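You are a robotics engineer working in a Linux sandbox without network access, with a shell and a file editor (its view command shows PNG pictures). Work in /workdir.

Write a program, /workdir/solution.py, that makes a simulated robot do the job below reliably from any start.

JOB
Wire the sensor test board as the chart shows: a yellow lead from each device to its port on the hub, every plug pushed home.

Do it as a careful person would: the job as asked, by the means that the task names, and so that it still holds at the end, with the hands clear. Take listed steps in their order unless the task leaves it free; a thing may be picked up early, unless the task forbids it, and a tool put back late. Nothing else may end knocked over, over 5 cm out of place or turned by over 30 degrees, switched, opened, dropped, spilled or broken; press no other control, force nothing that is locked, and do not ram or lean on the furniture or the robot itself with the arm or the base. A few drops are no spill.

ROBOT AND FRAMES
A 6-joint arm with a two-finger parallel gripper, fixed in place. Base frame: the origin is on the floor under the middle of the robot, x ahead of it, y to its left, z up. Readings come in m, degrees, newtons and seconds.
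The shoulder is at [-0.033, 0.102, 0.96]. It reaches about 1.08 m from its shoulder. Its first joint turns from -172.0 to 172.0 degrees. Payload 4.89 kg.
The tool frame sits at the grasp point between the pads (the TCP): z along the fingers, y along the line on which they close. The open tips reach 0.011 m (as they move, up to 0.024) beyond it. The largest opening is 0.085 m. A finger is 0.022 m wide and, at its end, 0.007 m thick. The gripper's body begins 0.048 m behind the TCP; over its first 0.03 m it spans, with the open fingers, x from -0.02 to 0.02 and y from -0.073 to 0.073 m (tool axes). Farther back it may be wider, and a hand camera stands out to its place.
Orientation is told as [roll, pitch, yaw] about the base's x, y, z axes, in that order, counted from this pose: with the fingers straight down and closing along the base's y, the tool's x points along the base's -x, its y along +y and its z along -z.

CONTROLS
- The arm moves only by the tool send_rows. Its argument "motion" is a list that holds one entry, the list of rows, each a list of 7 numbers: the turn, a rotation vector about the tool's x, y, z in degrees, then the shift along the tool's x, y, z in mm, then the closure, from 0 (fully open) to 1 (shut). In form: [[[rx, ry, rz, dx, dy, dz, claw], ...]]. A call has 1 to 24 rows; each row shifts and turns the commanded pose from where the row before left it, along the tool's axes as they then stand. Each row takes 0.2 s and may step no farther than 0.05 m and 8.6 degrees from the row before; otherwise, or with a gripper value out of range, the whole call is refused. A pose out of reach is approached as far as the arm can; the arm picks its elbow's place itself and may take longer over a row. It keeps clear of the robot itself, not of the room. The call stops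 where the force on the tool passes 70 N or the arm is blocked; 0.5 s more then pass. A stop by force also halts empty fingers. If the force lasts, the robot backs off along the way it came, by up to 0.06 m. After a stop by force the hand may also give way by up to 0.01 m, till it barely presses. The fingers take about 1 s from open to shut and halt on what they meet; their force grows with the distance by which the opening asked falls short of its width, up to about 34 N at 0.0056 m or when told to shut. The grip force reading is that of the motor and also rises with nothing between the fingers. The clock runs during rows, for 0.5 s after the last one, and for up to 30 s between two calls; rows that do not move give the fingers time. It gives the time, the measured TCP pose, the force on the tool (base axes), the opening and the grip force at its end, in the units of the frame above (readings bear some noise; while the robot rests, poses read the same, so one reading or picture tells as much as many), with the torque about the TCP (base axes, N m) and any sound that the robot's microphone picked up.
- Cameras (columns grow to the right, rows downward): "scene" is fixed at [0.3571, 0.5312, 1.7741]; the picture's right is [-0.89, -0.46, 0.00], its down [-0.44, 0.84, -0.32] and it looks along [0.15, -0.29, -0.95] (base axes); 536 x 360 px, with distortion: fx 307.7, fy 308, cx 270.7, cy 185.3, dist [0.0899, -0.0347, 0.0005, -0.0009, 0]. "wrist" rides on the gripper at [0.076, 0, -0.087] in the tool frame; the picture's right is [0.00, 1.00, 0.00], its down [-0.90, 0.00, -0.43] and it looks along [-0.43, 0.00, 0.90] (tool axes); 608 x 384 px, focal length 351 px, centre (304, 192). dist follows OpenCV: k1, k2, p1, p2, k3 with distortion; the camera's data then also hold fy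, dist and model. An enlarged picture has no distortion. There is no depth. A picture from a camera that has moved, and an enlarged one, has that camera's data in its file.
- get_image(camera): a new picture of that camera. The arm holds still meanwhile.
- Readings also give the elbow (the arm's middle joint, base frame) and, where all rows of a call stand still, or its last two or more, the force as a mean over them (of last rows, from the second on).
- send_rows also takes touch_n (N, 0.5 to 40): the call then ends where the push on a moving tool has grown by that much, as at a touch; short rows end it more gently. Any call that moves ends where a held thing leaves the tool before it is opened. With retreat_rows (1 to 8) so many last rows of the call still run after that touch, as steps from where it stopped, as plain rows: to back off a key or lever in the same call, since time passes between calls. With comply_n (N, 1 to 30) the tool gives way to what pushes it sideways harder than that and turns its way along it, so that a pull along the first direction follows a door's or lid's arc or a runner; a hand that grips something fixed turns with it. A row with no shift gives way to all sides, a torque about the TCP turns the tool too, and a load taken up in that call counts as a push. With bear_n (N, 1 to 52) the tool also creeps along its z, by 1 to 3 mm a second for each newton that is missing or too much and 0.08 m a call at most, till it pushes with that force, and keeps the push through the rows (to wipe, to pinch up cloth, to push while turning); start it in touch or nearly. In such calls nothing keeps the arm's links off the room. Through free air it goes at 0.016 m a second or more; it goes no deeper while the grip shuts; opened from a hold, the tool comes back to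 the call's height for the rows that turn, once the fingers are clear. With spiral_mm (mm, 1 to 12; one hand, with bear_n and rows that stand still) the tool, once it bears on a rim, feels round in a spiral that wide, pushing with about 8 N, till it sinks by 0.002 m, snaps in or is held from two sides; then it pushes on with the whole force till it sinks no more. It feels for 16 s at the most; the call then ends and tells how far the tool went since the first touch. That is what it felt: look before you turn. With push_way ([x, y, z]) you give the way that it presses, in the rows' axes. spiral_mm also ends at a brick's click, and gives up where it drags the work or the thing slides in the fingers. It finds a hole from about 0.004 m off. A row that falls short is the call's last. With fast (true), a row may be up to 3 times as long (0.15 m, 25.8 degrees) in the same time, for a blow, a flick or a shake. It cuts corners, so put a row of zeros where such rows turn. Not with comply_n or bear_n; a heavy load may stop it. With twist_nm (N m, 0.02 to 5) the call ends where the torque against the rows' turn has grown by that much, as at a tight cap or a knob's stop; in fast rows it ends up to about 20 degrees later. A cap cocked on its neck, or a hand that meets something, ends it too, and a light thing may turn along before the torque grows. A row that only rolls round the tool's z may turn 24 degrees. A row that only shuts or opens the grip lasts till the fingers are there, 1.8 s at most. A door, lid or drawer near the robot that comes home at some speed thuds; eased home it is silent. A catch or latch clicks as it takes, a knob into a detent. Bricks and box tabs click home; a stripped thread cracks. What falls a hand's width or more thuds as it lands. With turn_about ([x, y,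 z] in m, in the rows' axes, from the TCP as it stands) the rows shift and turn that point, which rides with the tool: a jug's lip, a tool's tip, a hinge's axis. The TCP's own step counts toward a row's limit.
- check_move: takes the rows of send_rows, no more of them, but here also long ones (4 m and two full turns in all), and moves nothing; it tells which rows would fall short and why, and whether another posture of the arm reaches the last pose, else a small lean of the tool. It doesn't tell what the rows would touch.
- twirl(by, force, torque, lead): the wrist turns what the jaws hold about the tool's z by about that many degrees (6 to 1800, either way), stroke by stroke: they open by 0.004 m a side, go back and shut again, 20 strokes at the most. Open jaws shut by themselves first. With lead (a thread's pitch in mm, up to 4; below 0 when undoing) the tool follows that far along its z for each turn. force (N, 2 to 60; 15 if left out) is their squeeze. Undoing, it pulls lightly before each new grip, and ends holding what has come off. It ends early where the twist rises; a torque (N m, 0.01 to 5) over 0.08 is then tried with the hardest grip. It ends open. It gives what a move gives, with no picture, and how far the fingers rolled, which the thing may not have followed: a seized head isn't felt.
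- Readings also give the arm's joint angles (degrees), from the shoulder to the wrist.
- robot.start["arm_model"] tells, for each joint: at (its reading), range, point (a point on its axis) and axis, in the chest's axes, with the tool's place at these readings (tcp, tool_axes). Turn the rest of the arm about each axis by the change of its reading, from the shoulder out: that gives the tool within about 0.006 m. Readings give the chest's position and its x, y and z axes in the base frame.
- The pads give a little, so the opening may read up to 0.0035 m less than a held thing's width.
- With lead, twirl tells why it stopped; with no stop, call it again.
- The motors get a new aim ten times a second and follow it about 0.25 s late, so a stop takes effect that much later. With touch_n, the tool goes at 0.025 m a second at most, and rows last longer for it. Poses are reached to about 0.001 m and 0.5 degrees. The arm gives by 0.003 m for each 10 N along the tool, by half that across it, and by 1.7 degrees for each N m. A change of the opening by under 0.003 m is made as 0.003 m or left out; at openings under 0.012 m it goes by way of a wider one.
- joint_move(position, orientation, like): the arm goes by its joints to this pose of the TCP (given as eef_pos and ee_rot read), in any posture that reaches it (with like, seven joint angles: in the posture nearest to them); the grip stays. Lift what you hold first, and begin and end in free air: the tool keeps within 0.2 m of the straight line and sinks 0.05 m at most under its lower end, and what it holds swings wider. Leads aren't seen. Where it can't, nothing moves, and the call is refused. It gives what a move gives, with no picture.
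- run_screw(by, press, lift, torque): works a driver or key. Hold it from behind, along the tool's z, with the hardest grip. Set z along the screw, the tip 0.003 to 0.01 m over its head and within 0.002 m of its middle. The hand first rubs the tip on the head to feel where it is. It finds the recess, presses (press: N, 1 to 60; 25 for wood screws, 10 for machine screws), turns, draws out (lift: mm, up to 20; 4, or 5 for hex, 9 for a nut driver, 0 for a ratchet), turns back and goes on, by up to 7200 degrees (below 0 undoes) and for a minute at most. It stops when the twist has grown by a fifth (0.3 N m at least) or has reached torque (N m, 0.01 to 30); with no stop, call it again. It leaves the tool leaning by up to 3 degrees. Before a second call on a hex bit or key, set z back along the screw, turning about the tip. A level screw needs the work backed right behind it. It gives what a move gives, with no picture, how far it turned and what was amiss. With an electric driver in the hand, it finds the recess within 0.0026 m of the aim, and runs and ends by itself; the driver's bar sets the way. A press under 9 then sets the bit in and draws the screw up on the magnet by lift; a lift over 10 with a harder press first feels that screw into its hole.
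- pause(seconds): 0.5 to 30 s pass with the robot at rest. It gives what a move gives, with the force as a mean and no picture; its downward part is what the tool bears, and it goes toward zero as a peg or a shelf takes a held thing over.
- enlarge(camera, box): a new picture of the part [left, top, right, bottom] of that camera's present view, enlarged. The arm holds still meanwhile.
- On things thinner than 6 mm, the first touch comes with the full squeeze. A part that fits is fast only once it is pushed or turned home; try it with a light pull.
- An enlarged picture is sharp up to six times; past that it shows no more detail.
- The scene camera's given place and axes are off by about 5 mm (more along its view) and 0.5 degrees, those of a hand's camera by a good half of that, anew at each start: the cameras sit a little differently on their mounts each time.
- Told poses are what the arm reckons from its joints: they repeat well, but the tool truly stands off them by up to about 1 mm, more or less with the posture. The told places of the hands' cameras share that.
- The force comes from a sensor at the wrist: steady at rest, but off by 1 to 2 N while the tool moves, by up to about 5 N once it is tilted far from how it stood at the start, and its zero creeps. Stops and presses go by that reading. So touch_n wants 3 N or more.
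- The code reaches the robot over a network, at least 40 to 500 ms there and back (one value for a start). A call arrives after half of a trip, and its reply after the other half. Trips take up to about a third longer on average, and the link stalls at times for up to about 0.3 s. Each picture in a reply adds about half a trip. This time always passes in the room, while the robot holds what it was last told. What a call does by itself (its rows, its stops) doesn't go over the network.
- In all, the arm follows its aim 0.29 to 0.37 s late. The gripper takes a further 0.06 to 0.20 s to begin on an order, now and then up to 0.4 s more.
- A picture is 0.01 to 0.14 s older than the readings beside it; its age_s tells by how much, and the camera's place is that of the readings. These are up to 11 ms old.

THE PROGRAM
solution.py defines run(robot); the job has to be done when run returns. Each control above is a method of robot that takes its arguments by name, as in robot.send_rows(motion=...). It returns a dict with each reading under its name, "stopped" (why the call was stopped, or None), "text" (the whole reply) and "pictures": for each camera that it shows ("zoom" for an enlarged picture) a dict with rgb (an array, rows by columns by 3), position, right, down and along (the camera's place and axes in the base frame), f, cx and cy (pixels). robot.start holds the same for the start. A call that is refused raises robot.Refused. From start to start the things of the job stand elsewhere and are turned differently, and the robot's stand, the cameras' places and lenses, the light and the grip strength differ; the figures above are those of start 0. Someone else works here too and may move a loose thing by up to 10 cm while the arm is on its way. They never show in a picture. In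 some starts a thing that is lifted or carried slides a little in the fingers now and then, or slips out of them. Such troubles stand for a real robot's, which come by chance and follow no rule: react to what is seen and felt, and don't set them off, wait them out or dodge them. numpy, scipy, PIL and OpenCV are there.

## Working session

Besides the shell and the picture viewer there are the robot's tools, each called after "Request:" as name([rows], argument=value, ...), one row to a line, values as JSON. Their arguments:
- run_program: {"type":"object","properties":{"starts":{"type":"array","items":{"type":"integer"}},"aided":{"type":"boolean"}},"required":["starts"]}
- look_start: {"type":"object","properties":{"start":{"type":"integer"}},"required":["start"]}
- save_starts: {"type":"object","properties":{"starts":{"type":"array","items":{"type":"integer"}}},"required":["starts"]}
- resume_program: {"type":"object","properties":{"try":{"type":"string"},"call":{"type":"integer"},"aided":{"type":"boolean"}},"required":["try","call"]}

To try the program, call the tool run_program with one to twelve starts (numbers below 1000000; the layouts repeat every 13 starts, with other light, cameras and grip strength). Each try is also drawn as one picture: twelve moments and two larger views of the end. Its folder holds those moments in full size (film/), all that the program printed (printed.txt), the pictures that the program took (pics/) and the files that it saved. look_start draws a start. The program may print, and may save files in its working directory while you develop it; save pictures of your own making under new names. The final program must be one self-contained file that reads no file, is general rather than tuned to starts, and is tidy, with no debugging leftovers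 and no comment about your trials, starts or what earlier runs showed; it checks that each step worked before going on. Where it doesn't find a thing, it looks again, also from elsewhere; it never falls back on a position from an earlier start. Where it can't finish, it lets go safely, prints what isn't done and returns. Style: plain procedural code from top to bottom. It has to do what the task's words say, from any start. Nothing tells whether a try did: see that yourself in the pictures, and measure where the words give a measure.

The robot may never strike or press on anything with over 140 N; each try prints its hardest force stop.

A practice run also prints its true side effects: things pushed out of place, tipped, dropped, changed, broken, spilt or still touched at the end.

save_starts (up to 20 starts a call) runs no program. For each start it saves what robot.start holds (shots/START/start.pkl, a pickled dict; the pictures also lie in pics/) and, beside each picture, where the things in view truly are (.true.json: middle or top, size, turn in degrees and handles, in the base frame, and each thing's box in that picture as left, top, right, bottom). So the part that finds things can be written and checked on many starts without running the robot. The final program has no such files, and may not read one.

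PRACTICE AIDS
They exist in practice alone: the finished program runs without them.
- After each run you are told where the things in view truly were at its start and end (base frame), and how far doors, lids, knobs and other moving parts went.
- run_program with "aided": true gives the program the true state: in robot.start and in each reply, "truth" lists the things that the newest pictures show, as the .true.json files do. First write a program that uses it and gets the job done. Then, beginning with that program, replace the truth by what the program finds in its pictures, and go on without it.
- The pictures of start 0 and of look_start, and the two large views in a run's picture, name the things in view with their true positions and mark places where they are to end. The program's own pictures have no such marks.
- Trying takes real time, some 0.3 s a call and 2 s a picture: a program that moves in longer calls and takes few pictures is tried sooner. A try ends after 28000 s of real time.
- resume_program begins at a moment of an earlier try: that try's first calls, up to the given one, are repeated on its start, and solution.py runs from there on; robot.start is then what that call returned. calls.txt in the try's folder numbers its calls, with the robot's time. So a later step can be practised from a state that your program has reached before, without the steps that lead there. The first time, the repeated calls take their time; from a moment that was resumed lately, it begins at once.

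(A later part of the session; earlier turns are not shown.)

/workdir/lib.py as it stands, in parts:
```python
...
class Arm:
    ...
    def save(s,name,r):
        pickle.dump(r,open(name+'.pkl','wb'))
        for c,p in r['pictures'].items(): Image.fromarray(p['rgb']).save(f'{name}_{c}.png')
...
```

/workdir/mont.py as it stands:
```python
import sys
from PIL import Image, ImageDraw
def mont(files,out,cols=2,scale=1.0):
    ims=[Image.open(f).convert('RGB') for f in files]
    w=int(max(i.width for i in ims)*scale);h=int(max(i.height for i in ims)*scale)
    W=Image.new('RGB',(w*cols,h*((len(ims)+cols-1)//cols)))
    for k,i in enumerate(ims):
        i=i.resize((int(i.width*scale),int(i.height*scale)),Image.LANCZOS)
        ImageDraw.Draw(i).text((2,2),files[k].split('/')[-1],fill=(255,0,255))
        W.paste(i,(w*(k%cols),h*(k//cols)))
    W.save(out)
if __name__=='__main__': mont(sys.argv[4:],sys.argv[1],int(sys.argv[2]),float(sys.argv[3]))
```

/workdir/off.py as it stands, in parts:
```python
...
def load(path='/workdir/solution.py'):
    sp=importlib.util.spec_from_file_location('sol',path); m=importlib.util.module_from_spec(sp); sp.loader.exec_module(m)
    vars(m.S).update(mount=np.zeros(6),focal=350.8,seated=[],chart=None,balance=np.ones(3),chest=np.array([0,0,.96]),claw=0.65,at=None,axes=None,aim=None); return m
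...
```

View /workdir/v/m.png

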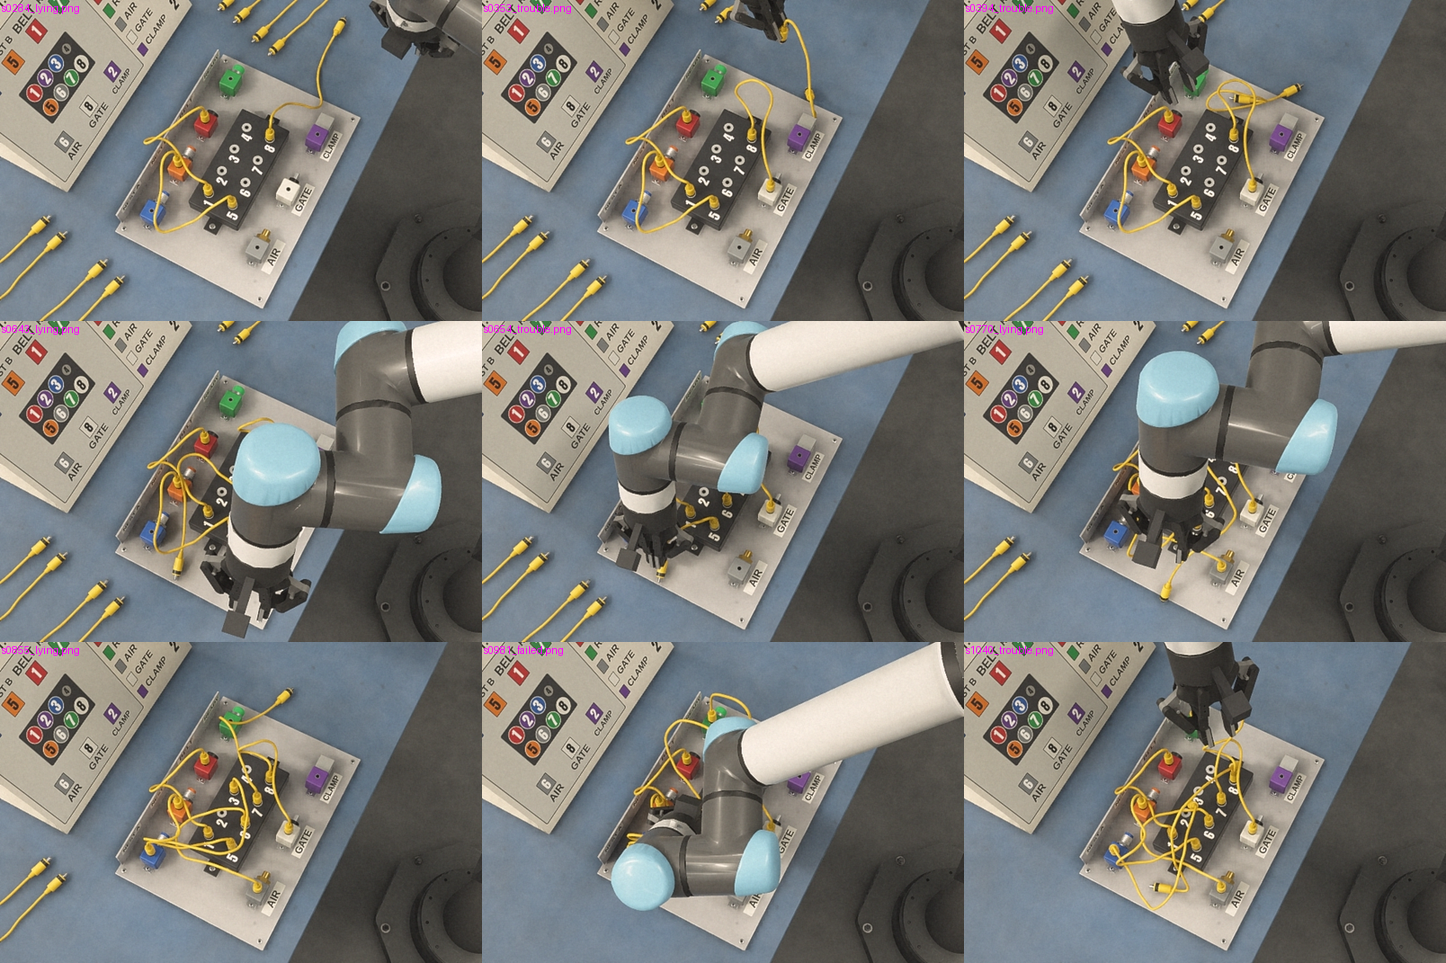

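```bash
cd /workdir; grep -vE "hole|recheck|drift|touch \[|pushed 22.*snap" runs/018_start1/printed.txt | cut -c1-200 | sed -n 1,125p; python3 - <<'E'
import pickle
s=pickle.load(open('shots/0/start.pkl','rb'))
print(s['arm_model'])
E
```

```text
[29] chart 0.82 [0.988 0.2   0.863] 0 [0.12 0.08 0.09 0.14 0.1  0.03 0.07 0.01]
[35] side -1 [(15, -24), (18, -26), (5, -26), (2, -28)]
[35] ===== BELT
[43] side 1.0 [(21, 16), (1, 26), (25, 17), (-11, 22), (8, 22), (12, 22), (5, 27), (-7, 24)]
[43] landing 2.35 [-0.063  0.301 -0.031]
[49] found [(-11, 22, -3, -68, 0, 0.97), (-7, 24, -3, -68, 0, 0.97), (-8, 23, 3, -68, -1, 0.63)]
[49] grip slant 35 [112.  55.   0.] [-0.07   0.238 -0.031] [ 0.38 -0.93 -0.  ]
[56] closed 0.014 [-0.8, 1.2, 1.3]
[69] insert 1 0.07 [110. -35.   0.]
[71] hold [ 0.3  0.  -4. ] [-0.84  0.6   0.64]
[91] found [(-11, 27, -3, 144, 0, 0.88), (5, 27, -3, -63, 0, 0.86), (1, 26, -3, -63, 0, 0.86), (8, 22, -3, -91, 0, 0.85), (12, 22, -3, -91, 0, 0.85)]
[91] grip slant 35 [-36.  55.   0.] [-0.112  0.275 -0.031] [-0.81  0.59 -0.  ]
[101] closed 0.0135 [0.7, -1.2, -0.1]
[102] insert BELT 0.2 [110. -35.   0.]
[113] hold [ 0.3  0.  -2. ] [-0.94  0.62  0.83]
[123] ===== NEST B
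[127] side 1.0 [(21, 16), (1, 26), (25, 17), (8, 22), (12, 22), (5, 27)]
[127] landing 2.12 [-0.065  0.312 -0.031]
[133] found [(5, 27, -3, -64, 0, 0.97), (1, 26, -3, -64, 0, 0.97)]
[133] grip slant 35 [116.  55.   0.] [ 0.011  0.256 -0.031] [ 0.44 -0.9   0.  ]
[140] closed 0.014 [-1.1, 1.6, 1.4]
[152] insert 5 0.18 [ 70. -35.   0.]
[154] hold [ 0.  0. -2.] [-0.88  0.62  0.73]
[172] found [(8, 22, -4, -89, 8, 0.86), (7, 32, -3, 57, 0, 0.85), (12, 22, -3, -91, 0, 0.85)]
[172] grip slant 40 [-123.   50.    0.] [ 0.074  0.316 -0.031] [0.55 0.83 0.  ]
[180] closed 0.0135 [0.5, 1.1, 0.3]
[181] insert NEST B 0.71 [140. -40.   0.]
[191] hold [ 0.5  0.  -4. ] [-0.98  0.74  0.71]
[202] ===== GATE
[210] side -1.0 [(15, -24), (2, -28)]
[210] landing 1.95 [-0.022 -0.316 -0.031]
[216] found [(5, -26, -3, 106, 0, 0.98), (2, -28, -3, 110, 0, 0.98), (3, -27, 3, 108, -1, 0.65)]
[216] grip slant 30 [-70.  60.  -0.] [ 0.02  -0.277 -0.031] [-0.34  0.94 -0.  ]
[223] closed 0.0135 [0.9, -0.9, 0.7]
[235] insert 8 0.2 [-60. -30.   0.]
[237] hold [0.3 0.  0. ] [-0.88  0.78  0.45]
[255] found [(-9, -24, -3, 61, 0, 0.88), (-6, -26, -3, 62, 0, 0.88), (7, -33, -3, -59, 0, 0.87), (15, -24, -3, 61, 0, 0.85), (19, -26, -3, 61, 0, 0.83)]
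[255] grip slant 40 [127.  50.   8.] [ 0.073 -0.33  -0.031] [ 0.51 -0.86 -0.  ]
[263] closed 0.0135 [-0.5, 1.7, 2.1]
[265] insert GATE 0.05 [-40. -40.  -0.]
[272] hold [-0.2  0.  -4. ] [-0.9   0.71  0.46]
[283] ===== CLAMP
[286] side -1.0 [(15, -24), (18, -26), (-9, -24), (-6, -26)]
[286] landing 2.64 [ 0.022 -0.228 -0.031]
[292] found [(-6, -26, -3, 62, 0, 0.98), (-9, -24, -3, 62, 0, 0.97), (-7, -25, 3, 61, -1, 0.62)]
[292] grip slant 30 [-118.   60.    0.] [-0.058 -0.255 -0.031] [ 0.48  0.88 -0.  ]
[300] closed 0.014 [0.9, 1.1, 0.1]
[301] route unfit [1 1 1 1 1 1 1 1 1 1 1 0 0 0]
[313] insert 2 1.47 [170. -30.   0.]
[314] hold [0. 0. 0.] [0. 0. 0.]
[314] TROUBLE the plug is not seen between the fingers
[314] route unfit [0 0 1 1 1 1 1 1 1 1 1 1 1 1 1 1 1 1 1 1 1 1 1 1 1 1 1 1 1 1 1 1 1 1 1 1 1
 1 1 1 1 1 1 1 1 1 1 1 1]
[339] found [(15, -24, -3, 60, 0, 0.85), (-3, -21, -3, -102, 17, 0.76), (0, -15, -2, 8, 51, 0.75), (-4, -7, 3, 168, -1, 0.7), (-1, -6, 0, 19, 48, 0.62)]
[339] landing 3.53 [-0.022 -0.224 -0.031]
[354] found [(-3, -21, -3, -102, 19, 0.96), (0, -15, -2, 3, 60, 0.75)]
[354] grip slant 25 [-172.    5.    2.] [-0.001 -0.152 -0.02 ] [ 0.5   0.03 -0.87]
[362] closed 0.0 [0.6, 0.4, 0.8]
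[363] STOPPED stopped in row 3: the held thing left the tool; the commanded pose is  [0.4, 0.2, 0.3]
[363] TROUBLE the plug was missed
[379] found [(15, -24, -3, 61, 0, 0.86), (-3, -21, -3, -92, 16, 0.77), (0, -15, -2, 6, 31, 0.66), (-1, -6, 1, 25, 55, 0.63)]
[379] landing 5.0 [-0.064 -0.213 -0.031]
[393] found [(-3, -21, -3, -91, 18, 0.96), (-1, -15, -2, 4, 40, 0.87)]
[393] grip slant 25 [-176.   25.    0.] [-0.005 -0.154 -0.024] [ 0.77  0.06 -0.64]
[400] closed 0.014 [0.5, 0.9, 0.6]
[401] route unfit [1 0 0 0 0 0 0 0 0]
[408] insert 2 1.03 [170. -25.   0.]
[410] hold [0. 0. 0.] [0. 0. 0.]
[410] TROUBLE the plug is not seen between the fingers
[410] route unfit [0 0 0 0 1]
[419] route unfit [0 1 1 1 1 1 1 1 1 1 1 1 1 1 1 1 1 1 1 1 1 1 1 1 1 1 1 1 1 1 1 1 1 1 1 1 1]
[431] found [(15, -24, -3, 60, 0, 0.86), (-1, -16, -3, 21, 16, 0.78), (-6, -21, -3, -107, 9, 0.76), (-3, -6, 2, 158, 34, 0.57)]
[431] landing 5.29 [-0.063  0.257 -0.031]
[441] found []
[441] TROUBLE the plug is no longer where it was seen
[452] found [(15, -24, -3, 60, 0, 0.84), (-1, -16, -3, 21, 16, 0.79), (-6, -21, -3, -107, 9, 0.77), (-4, -6, 2, 156, 28, 0.57)]
[452] landing 5.73 [ 0.065 -0.224 -0.031]
[466] found [(-6, -21, -3, -108, 14, 0.97), (-1, -16, -3, 22, 14, 0.82)]
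[466] grip slant 25 [-179.   48.  -22.] [-0.011 -0.157 -0.027] [ 0.9   0.36 -0.24]
[473] closed 0.014 [0.2, 1.9, 0.4]
[488] insert 2 0.98 [-80. -25.  -0.]
[490] hold [ 1.3  0.  -6. ] [-0.9   0.64 -0.01]
[497] SPIRAL [1.  0.2 1.2] stopped in row 3: it sank and bears again, or is h 
[513] found [(1, -21, -3, -48, 8, 0.88), (15, -24, -3, 61, 0, 0.88), (18, -26, -3, 61, 0, 0.87)]
[513] grip slant 45 [128.  37.  -6.] [ 0.014 -0.215 -0.032] [ 0.66 -0.74 -0.14]
[521] closed 0.014 [0.1, 1.7, 1.4]
[522] insert CLAMP 0.09 [ 50. -45.  -0.]
[529] hold [ 0.5 -1.   0. ] [-0.95  0.79  0.42]
[537] SPIRAL [-0.1  0.8 -0.5] stopped in row 3: it sank and bears again, or is h snap
[541] ===== AIR
[545] side 1.0 [(21, 16), (8, 22), (12, 22), (25, 17)]
[545] landing 2.02 [-0.022  0.272 -0.031]
[552] found [(12, 22, -3, -93, 0, 0.97), (8, 22, -3, -93, 0, 0.97)]
[552] grip slant 90 [87.  0.  0.] [ 0.081  0.223 -0.031] [-0.06 -1.   -0.  ]
[559] closed 0.014 [0.6, 0.6, 1.3]
[561] PUT DOWN 2.18 [-0.02   0.17  -0.027] [ 0. -1.  0.]
[574] found [(-2, 17, -2, -92, -3, 0.97)]
[574] grip slant 35 [88. 58.  0.] [-0.02   0.171 -0.025] [-0.03 -1.    0.04]
[580] closed 0.014 [-0.4, 0.9, 2.4]
[593] insert 6 0.63 [ 90. -35.   0.]
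[595] hold [ 0.3  0.  -2. ] [-0.45  0.59  0.8 ]
[614] found [(0, 25, -3, 60, 0, 0.88)]
[614] grip slant 45 [-120.   45.    0.] [-0.003  0.253 -0.031] [ 0.51  0.86 -0.  ]
[622] closed 0.014 [0.2, 1.3, 0.8]
[624] insert AIR 0.06 [-50. -45.  -0.]
[631] hold [ 0.3 -1.  -4. ] [-0.92  0.7   0.23]
[641] ===== NEST A
[646] side 1.0 [(21, 16), (25, 17)]
[646] landing 2.71 [ 0.022  0.228 -0.031]
[653] found [(21, 16, -3, -79, 0, 0.98), (25, 17, -3, -79, 0, 0.98)]
[653] grip slant 90 [101.   0. -10.] [ 0.212  0.164 -0.031] [ 0.19 -0.98 -0.  ]
[661] closed 0.014 [0.6, 1.0, 1.2]
[662] PUT DOWN 2.36 [ 0.08   0.22  -0.031] [ 0.42 -0.91  0.  ]
[677] found [(7, 22, -3, -100, 0, 0.97)]
[677] grip slant 75 [80. 15. -0.] [ 0.073  0.216 -0.031] [-0.17 -0.99  0.  ]
[684] closed 0.014 [0.3, 0.7, 1.7]
[685] PUT DOWN 2.13 [-0.02   0.17  -0.027] [ 0. -1.  0.]
[698] found [(-3, 17, -3, -114, 1, 0.97)]
[698] grip slant 45 [61. 44. -7.] [-0.026  0.171 -0.026] [-0.41 -0.91 -0.02]
[705] closed 0.014 [0.1, 1.0, 2.2]
[721] insert 3 1.33 [160. -45.   0.]
[723] hold [-0.5  0.  -6. ] [-0.6  0.5  0.5]
[726] HEARD pop
[732] SPIRAL [ 0.2 -0.2  0.8] stopped in row 3: it sank and bears again, or is h snap
[748] found [(-11, 15, -3, 90, 13, 0.61)]
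{'at': [42.48, -0.94, 0.0, 102.74, 101.78, 89.97, 42.41], 'range': [[-170.0, 170.0], [-95.0, 112.0], [0.0, 0.0], [2.0, 164.0], [-66.0, 273.0], [-170.0, 170.0], [-175.0, 175.0]], 'point': [[0.06, 0.0, 0.0], [-0.0332, 0.1018, 0.0], [-0.0332, 0.1018, 0.0], [0.0501, 0.0005, 0.4249], [0.3332, 0.2596, 0.3447], [0.2474, 0.3533, 0.3447], [0.3211, 0.4208, 0.2447]], 'axis': [[0.0, 0.0, 1.0], [-0.6753, 0.7376, 0.0], [0.0, 0.0, 0.0], [-0.6753, 0.7376, 0.0], [0.6753, -0.7376, 0.0], [-0.7376, -0.6753, 0.0005], [-0.0006, 0.0, -1.0]], 'slides': [False, False, False, False, False, False, False], 'tcp': [0.321, 0.4208, 0.1027], 'tool_axes': [[-1.0, -0.0011, 0.0006], [-0.0011, 1.0, 0.0], [-0.0006, 0.0, -1.0]]}
```

```bash
cd /workdir; sed -n '/\[698\]/,/\[80[0-9]\]/p' runs/018_start1/printed.txt | cut -c1-250 | head -40; ls runs/018_start1/ | tr '\n' ' '; python3 - <<'E'
import pickle,numpy as np
from PIL import Image
import off
m=off.load()
for r,t in (('018_start1','0723'),('018_start0','0978'),('018_start0','0746'),('018_start1','0490')):
    v,h0,h1=pickle.load(open(f'runs/{r}/k{t}_hold.pkl','rb'))
    Image.fromarray((255*(v.rgb/255)**0.65).astype(np.uint8)).save(f'v/h{t}.png')
E
python3 mont.py v/m.png 3 0.85 v/h0723.png v/h0978.png v/h0746.png v/h0490.png runs/018_start1/s0614_lying.png runs/018_start1/s0748_lying.png
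```

```text
[698] found [(-3, 17, -3, -114, 1, 0.97)]
[698] grip slant 45 [61. 44. -7.] [-0.026  0.171 -0.026] [-0.41 -0.91 -0.02]
[702] recheck (0.97, array([0.3, 0.1, 0. ]))
[705] closed 0.014 [0.1, 1.0, 2.2]
[721] insert 3 1.33 [160. -45.   0.]
[723] drift [89.1 33.7 -0.1]
[723] hold [-0.5  0.  -6. ] [-0.6  0.5  0.5]
[723] hole 0.87 [-0.2  0.6  0. ]
[726] HEARD pop
[728] touch [-0.4  0.7  9.4] 
[732] SPIRAL [ 0.2 -0.2  0.8] stopped in row 3: it sank and bears again, or is h snap
[748] found [(-11, 15, -3, 90, 13, 0.61)]
[748] TROUBLE the plug cannot be gripped where it lies
[768] check [1, 'BELT', 5, 'NEST B', 8, 'GATE', 2, 'CLAMP', 6, 'AIR', 3] [[1.0, 0.699999988079071, 1.0, 0.6000000238418579, 0.0, 1.0, 0.800000011920929, 1.0, 1.0, 1.0, 1.0], [1.0, 0.6000000238418579, 1.0, 0.6000000238418579, 0.0, 1.0, 0.8999999761581
[778] found [(0, -6, 1, -125, 24, 0.82)]
[778] grip slant 30 [ 44.  35. -11.] [ 0.003 -0.06   0.008] [-0.53 -0.75 -0.4 ]
[788] recheck (0.97, array([0.7, 0.2, 0.2]))
[791] closed 0.0023 [-2.1, 0.2, 9.2]
[793] HEARD pop
[793] TROUBLE the plug was missed
[813] check [1, 'BELT', 5, 'NEST B', 'GATE', 2, 'CLAMP', 6, 'AIR', 3] [[1.0, 0.699999988079071, 1.0, 0.6000000238418579, 1.0, 0.800000011920929, 1.0, 0.8999999761581421, 1.0, 0.0], [1.0, 0.6000000238418579, 1.0, 0.6000000238418579, 1.0, 1.0, nan, 1.0
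[818] found [(7, -7, -3, -75, 9, 0.67), (3, 2, 2, 27, 46, 0.63), (1, 1, 7, 99, 68, 0.57)]
[818] landing 3.55 [-0.021  0.224 -0.031]
[831] found [(0, 2, 10, 96, 76, 0.56)]
[831] grip slant 25 [-84. -11.   0.] [0.001 0.016 0.097] [-0.03  0.23 -0.97]
[837] recheck (0.05, array([-0.6,  1.6, -6.9]))
[837] TROUBLE the plug is no longer where it was seen
[847] found [(7, -5, 4, -134, 86, 0.75), (7, -7, -2, -75, 9, 0.65), (3, 2, 2, 27, 47, 0.62), (-8, 0, 1, 18, 77, 0.55)]
[847] landing 4.7 [ 0.066  0.224 -0.031]
[861] found []
[861] TROUBLE the plug is no longer where it was seen
[874] found [(7, -7, -2, -75, 9, 0.66), (3, 2, 2, 28, 46, 0.62), (-8, 0, 1, 22, 77, 0.57), (1, 1, 7, 96, 66, 0.56)]
[874] landing 4.91 [ 0.022 -0.272 -0.031]
[887] found [(0, 2, 10, 36, 76, 0.63)]
[887] grip slant 25 [-144.  -11.   -0.] [0.004 0.015 0.1  ] [ 0.2   0.14 -0.97]
[892] recheck (0.09, array([ 1.6, -1.4, -1.9]))
[892] TROUBLE the plug is no longer where it was seen
[902] found [(7, -7, -3, -75, 10, 0.66), (3, 2, 2, 27, 46, 0.62), (8, 5, -1, 167, 54, 0.61), (-8, 0, 1, 16, 75, 0.58), (1, 1, 7, 100, 67, 0.58)]
[902] landing 4.98 [-0.063  0.213 -0.031]
[915] found []
S.pkl S0035.pkl S0123.pkl S0202.pkl S0283.pkl S0541.pkl S0641.pkl S0970.pkl S1224.pkl S1404.pkl S1614.pkl S1859.pkl S2060.pkl S2268.pkl calls.txt film film.png k0071_hold.pkl k0113_hold.pkl k0154_hold.pkl k0191_hold.pkl k0237_hold.pkl k0272_hold.pkl k0314_hold.pkl k0410_hold.pkl k0490_hold.pkl k0529_hold.pkl k0595_hold.pkl k0631_hold.pkl k0723_hold.pkl k2319_hold.pkl k2351_hold.pkl pics printed.txt s0091_lying.png s0172_lying.png s0255_lying.png s0314_trouble.png s0363_trouble.png s0410_trouble.png s0441_trouble.png s0513_lying.png s0614_lying.png s0748_lying.png s0748_trouble.png s0778_lying.png s0793_trouble.png s0837_trouble.png s0861_trouble.png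 s0892_trouble.png s0915_trouble.png s0938_trouble.png s0965_trouble.png s0996_trouble.png s1024_trouble.png s1049_trouble.png s1076_trouble.png s1106_trouble.png s1140_trouble.png s1173_trouble.png s1202_trouble.png s1233_lying.png s1233_trouble.png s1252_lying.png s1270_trouble.png s1283_lying.png s1283_trouble.png s1302_lying.png s1302_trouble.png s1321_lying.png s1321_trouble.png s1339_lying.png s1354_trouble.png s1365_lying.png s1365_trouble.png s1384_lying.png s1400_trouble.png s1421_trouble.png s1445_trouble.png s1472_trouble.png s1499_trouble.png s1523_trouble.png s1552_trouble.png s1586_trouble.png s1607_trouble.png s1638_trouble.png s1667_trouble.png s1695_trouble.png s1720_trouble.png s1750_trouble.png s1780_trouble.png s1809_trouble.png s1837_trouble.png s1868_lying.png s1884_trouble.png s1897_lying.png s1912_trouble.png s1924_lying.png s1941_trouble.png s1954_lying.png s1954_trouble.png s1972_lying.png s1988_trouble.png s2000_lying.png s2013_trouble.png s2023_lying.png s2036_trouble.png s2046_lying.png s2046_trouble.png s2082_trouble.png s2108_trouble.png s2133_trouble.png s2161_trouble.png s2185_trouble.png s2209_trouble.png s2236_trouble.png s2262_trouble.png s2336_lying.png solution.py 
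```

View /workdir/v/m.png

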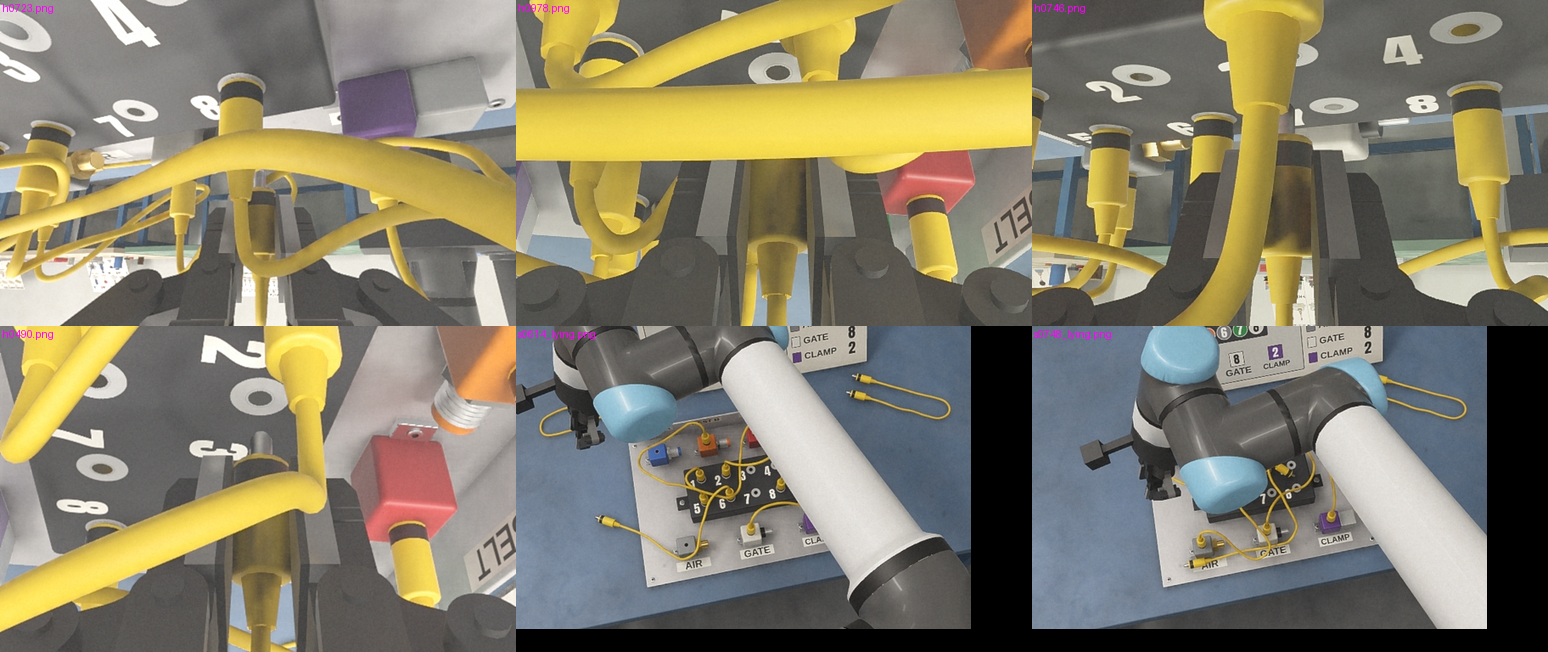

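```bash
cd /workdir; head -3 runs/018_start1/calls.txt | cut -c1-300; grep -nE " (70[5-9]|71[0-9]|72[0-6])\.[0-9]+ ?s?" runs/018_start1/calls.txt | cut -c1-330 | head -20; python3 - <<'E'
import pickle
S=pickle.load(open('runs/018_start1/S0641.pkl','rb'))
r=S['reply']; print({k:v for k,v in r.items() if k not in('pictures','truth')})
E
```

```text
1 3.7 s send_rows
2 3.8 s enlarge
3 4.9 s enlarge
372:372 706.2 s send_rows
373:373 711.1 s send_rows
374:374 715.5 s send_rows
375:375 717.1 s pause
376:376 721.4 s send_rows
377:377 723.0 s send_rows
378:378 723.1 s enlarge
379:379 726.5 s send_rows
{'stopped': None, 'text': "time_s: 641.4\neef_pos: [0.5779, 0.3635, 0.913]\nee_rot: [-0.4, -40.4, -50.0]\ncontact_force: [-0.1, 1.3, 1.5]\nft_torque: [0.01, 0.07, -0.14]\ngrip_width: 0.0255\ngrip_force: 0.1\njoint angles: [37.1, 29.9, 0.0, 96.8, 128.7, 130.4, 86.6]\nelbow: [0.225, 0.1342, 1.328]\njoints allow a turn about the tool's z of: [90.0, -260.0]\nchest position: [-0.0, 0.0, 0.9601]\nchest axes: [[1.0, 0.0, 0.0], [0.0, 1.0, 0.0], [0.0, 0.0, 1.0]]", 'time_s': 641.4, 'eef_pos': [0.5779, 0.3635, 0.913], 'ee_rot': [-0.4, -40.4, -50.0], 'contact_force': [-0.1, 1.3, 1.5], 'ft_torque': [0.01, 0.07, -0.14], 'grip_width': 0.0255, 'grip_force': 0.1, 'joint angles': [37.1, 29.9, 0.0, 96.8, 128.7, 130.4, 86.6], 'elbow': [0.225, 0.1342, 1.328], "joints allow a turn about the tool's z of": [90.0, -260.0], 'chest position': [-0.0, 0.0, 0.9601], 'chest axes': [[1.0, 0.0, 0.0], [0.0, 1.0, 0.0], [0.0, 0.0, 1.0]]}
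```

```bash
cd /workdir; cat > solution.py <<'E'
def run(robot):
    def show(r): print({k:v for k,v in r.items() if k in('stopped','eef_pos','ee_rot','joint angles')}, [k for k in r if k not in robot.start], r['text'][:330].split('time_s')[0])
    rows=[[0,0,8,0,0,0,0]]*22
    print(robot.check_move(motion=[rows]))
    show(robot.send_rows(motion=[rows]))
    show(robot.send_rows(motion=[[[0,0,0,20,0,0,0]]]))
    rows=[[0,0,-8,0,0,0,0]]*20
    show(robot.send_rows(motion=[rows]))
    rows=[[0,0,0,0,0,-40,0]]*20
    print(robot.check_move(motion=[rows]))
    show(robot.send_rows(motion=[rows]))
    show(robot.send_rows(motion=[[[0,0,0,0,0,20,0]]]))
E
```

```text
(no output)
```

Request:
run_program(starts=[0], aided=true)

```text
start 0: the program ran to its end; ended at 16 s after 7 calls; force stops 0; side effects: none; picture: runs/019_start0/film.png
truly, at the start (base frame, m): yellow lead middle [0.498, 0.583, 0.743]; yellow plug middle [0.48, 0.483, 0.747], turned 8.0 degrees; yellow plug middle [0.52, 0.483, 0.747], turned 172.0 degrees; yellow lead middle [0.587, 0.556, 0.743]; yellow plug middle [0.556, 0.459, 0.747], turned 0.0 degrees; yellow plug middle [0.596, 0.454, 0.747], turned 165.0 degrees; yellow lead middle [0.689, 0.566, 0.743]; yellow plug middle [0.644, 0.475, 0.747], turned -9.0 degrees; yellow plug middle [0.682, 0.465, 0.747], turned 156.0 degrees; yellow lead middle [0.813, 0.547, 0.743]; yellow plug middle [0.767, 0.456, 0.747], turned -9.0 degrees; yellow plug middle [0.805, 0.446, 0.747], turned 155.0 degrees; yellow lead middle [0.517, -0.128, 0.743]; yellow plug middle [0.517, -0.026, 0.747], turned -3.0 degrees; yellow plug middle [0.556, -0.033, 0.747], turned 155.0 degrees; yellow lead middle [0.604, -0.138, 0.743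]
truly, at the end (base frame, m): yellow lead middle [0.498, 0.583, 0.743]; yellow plug middle [0.48, 0.483, 0.747], turned 8.0 degrees; yellow plug middle [0.52, 0.483, 0.747], turned 172.0 degrees; yellow lead middle [0.587, 0.556, 0.743]; yellow plug middle [0.556, 0.459, 0.747], turned 0.0 degrees; yellow plug middle [0.596, 0.454, 0.747], turned 165.0 degrees; yellow lead middle [0.689, 0.566, 0.743]; yellow plug middle [0.644, 0.475, 0.747], turned -9.0 degrees; yellow plug middle [0.682, 0.465, 0.747], turned 156.0 degrees; yellow lead middle [0.813, 0.547, 0.743]; yellow plug middle [0.767, 0.456, 0.747], turned -9.0 degrees; yellow plug middle [0.805, 0.446, 0.747], turned 155.0 degrees; yellow lead middle [0.517, -0.128, 0.743]; yellow plug middle [0.517, -0.026, 0.747], turned -3.0 degrees; yellow plug middle [0.556, -0.033, 0.747], turned 155.0 degrees; yellow lead middle [0.604, -0.138, 0.743]
.754]}, {'name': 'yellow lead', 'centre': [0.587, 0.556, 0.743], 'corners': [[0.58, 0.621, 0.742], [0.559, 0.48, 0.747], [0.598, 0.476, 0.747], [0.61, 0.613, 0.742]], 'top_z': 0.747}, {'name': 'yellow plug', 'centre': [0.556, 0.459, 0.747], 'size': [0.014, 0.014, 0.048], 'yaw': 0.0, 'tilt': 90, 'foot_top_z': [0.74, 0.754]}, {'name': 'yellow plug', 'centre': [0.596, 0.454, 0.747], 'size': [0.014, 0.014, 0.048], 'yaw': 165.0, 'tilt': 90, 'foot_top_z': [0.74, 0.754]}, {'name': 'yellow lead', 'centre': [0.689, 0.566, 0.743], 'corners': [[0.692, 0.632, 0.742], [0.649, 0.496, 0.747], [0.688, 0.486, 0.747], [0.721, 0.619, 0.742]], 'top_z': 0.747}, {'name': 'yellow plug', 'centre': [0.644, 0.475, 0.747], 'size': [0.014, 0.014, 0.048], 'yaw': -9.0, 'tilt': 90, 'foot_top_z': [0.74, 0.754]}, {'name': 'yellow plug', 'centre': [0.682, 0.465, 0.747], 'size': [0.014, 0.014, 0.048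], 'yaw': 156.0, 'tilt': 90, 'foot_top_z': [0.74, 0.754]}, {'name': 'yellow lead', 'centre': [0.813, 0.547, 0.743], 'corners': [[0.816, 0.612, 0.742], [0.773, 0.477, 0.747], [0.811, 0.466, 0.747], [0.845, 0.599, 0.742]], 'top_z': 0.747}, {'name': 'yellow plug', 'centre': [0.767, 0.456, 0.747], 'size': [0.014, 0.014, 0.048], 'yaw': -9.0, 'tilt': 90, 'foot_top_z': [0.74, 0.754]}, {'name': 'yellow plug', 'centre': [0.805, 0.446, 0.747], 'size': [0.014, 0.014, 0.048], 'yaw': 155.0, 'tilt': 90, 'foot_top_z': [0.74, 0.754]}, {'name': 'yellow lead', 'centre': [0.517, -0.128, 0.743], 'corners': [[0.512, -0.047, 0.747], [0.489, -0.187, 0.742], [0.516, -0.198, 0.742], [0.552, -0.055, 0.747]], 'top_z': 0.747}, {'name': 'yellow plug', 'centre': [0.517, -0.026, 0.747], 'size': [0.014, 0.014, 0.048], 'yaw': -3.0, 'tilt': 90, 'foot_top_z': [0.74, 0.754]}, {'name': 'yellow plug', 'centre': [0.556, -0.033, 0.747], 'size': [0.014, 0.014, 0.048], 'yaw': 155.0, 'tilt': 90, 'foot_top_z': [0.74, 0.754]}, {'name': 'yellow lead', 'centre': [0.604, -0.138, 0.743], 'corners': [[0.604, -0.056, 0.747], [0.574, -0.195, 0.742], [0.6, -0.208, 0.742], [0.643, -0.066, 0.747]], 'top_z': 0.747}], 'pictures': {}}
{'stopped': None, 'eef_pos': [0.3378, 0.4321, 1.4332], 'ee_rot': [0.3, 0.0, 26.7], 'joint angles': [42.0, 28.3, 0.0, 1.2, 29.6, 89.7, 15.3]} ['out of reach, approached as far as the arm can', "joints allow a turn about the tool's z of"] 
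{'stopped': None, 'eef_pos': [0.337, 0.4318, 1.4135], 'ee_rot': [0.2, 0.3, 26.7], 'joint angles': [42.0, 18.7, 0.0, 22.9, 41.3, 89.7, 15.3]} ["joints allow a turn about the tool's z of"]
```

```bash
cd /workdir; sed -E "s/'truth': .*//" runs/019_start0/printed.txt | cut -c1-700
```

```text
{'stopped': None, 'text': 'would fall short: row 18, 19, 20, 21, 22 (row 18: joint 6 at its end (1 is at the shoulder); short by 0.001 m and 8.0 degrees; another posture of the arm reaches the last pose)', 'would fall short': 'row 18, 19, 20, 21, 22 (row 18: joint 6 at its end (1 is at the shoulder); short by 0.001 m and 8.0 degrees; another posture of the arm reaches the last pose)', 
{'stopped': None, 'eef_pos': [0.3223, 0.4189, 1.0628], 'ee_rot': [-0.2, -0.1, -133.3], 'joint angles': [42.2, -1.1, 0.0, 102.8, 101.7, 89.9, 175.5]} ['out of reach, approached as far as the arm can', "joints allow a turn about the tool's z of"] 
{'stopped': None, 'eef_pos': [0.3364, 0.4333, 1.0628], 'ee_rot': [-0.1, -0.2, -133.3], 'joint angles': [42.3, 1.8, 0.0, 100.0, 101.6, 89.9, 175.6]} ["joints allow a turn about the tool's z of"] 
{'stopped': None, 'eef_pos': [0.3364, 0.4335, 1.0628], 'ee_rot': [0.2, 0.4, 26.8], 'joint angles': [42.3, 1.8, 0.0, 99.9, 101.4, 89.7, 15.4]} ["joints allow a turn about the tool's z of"] 
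{'stopped': None, 'text': 'would fall short: row 10, 11, 12, 13, 14, 15, 16, 17, 18, 19, 20 (row 10: joint 3 at its end (1 is at the shoulder); short by 0.029 m and 0.0 degrees; no clear posture reaches the last pose from here)', 'would fall short': 'row 10, 11, 12, 13, 14, 15, 16, 17, 18, 19, 20 (row 10: joint 3 at its end (1 is at the shoulder); short by 0.029 m and 0.0 degrees; no clear posture reaches the last pose from here)', 
{'stopped': None, 'eef_pos': [0.3378, 0.4321, 1.4332], 'ee_rot': [0.3, 0.0, 26.7], 'joint angles': [42.0, 28.3, 0.0, 1.2, 29.6, 89.7, 15.3]} ['out of reach, approached as far as the arm can', "joints allow a turn about the tool's z of"] 
{'stopped': None, 'eef_pos': [0.337, 0.4318, 1.4135], 'ee_rot': [0.2, 0.3, 26.7], 'joint angles': [42.0, 18.7, 0.0, 22.9, 41.3, 89.7, 15.3]} ["joints allow a turn about the tool's z of"] 
```

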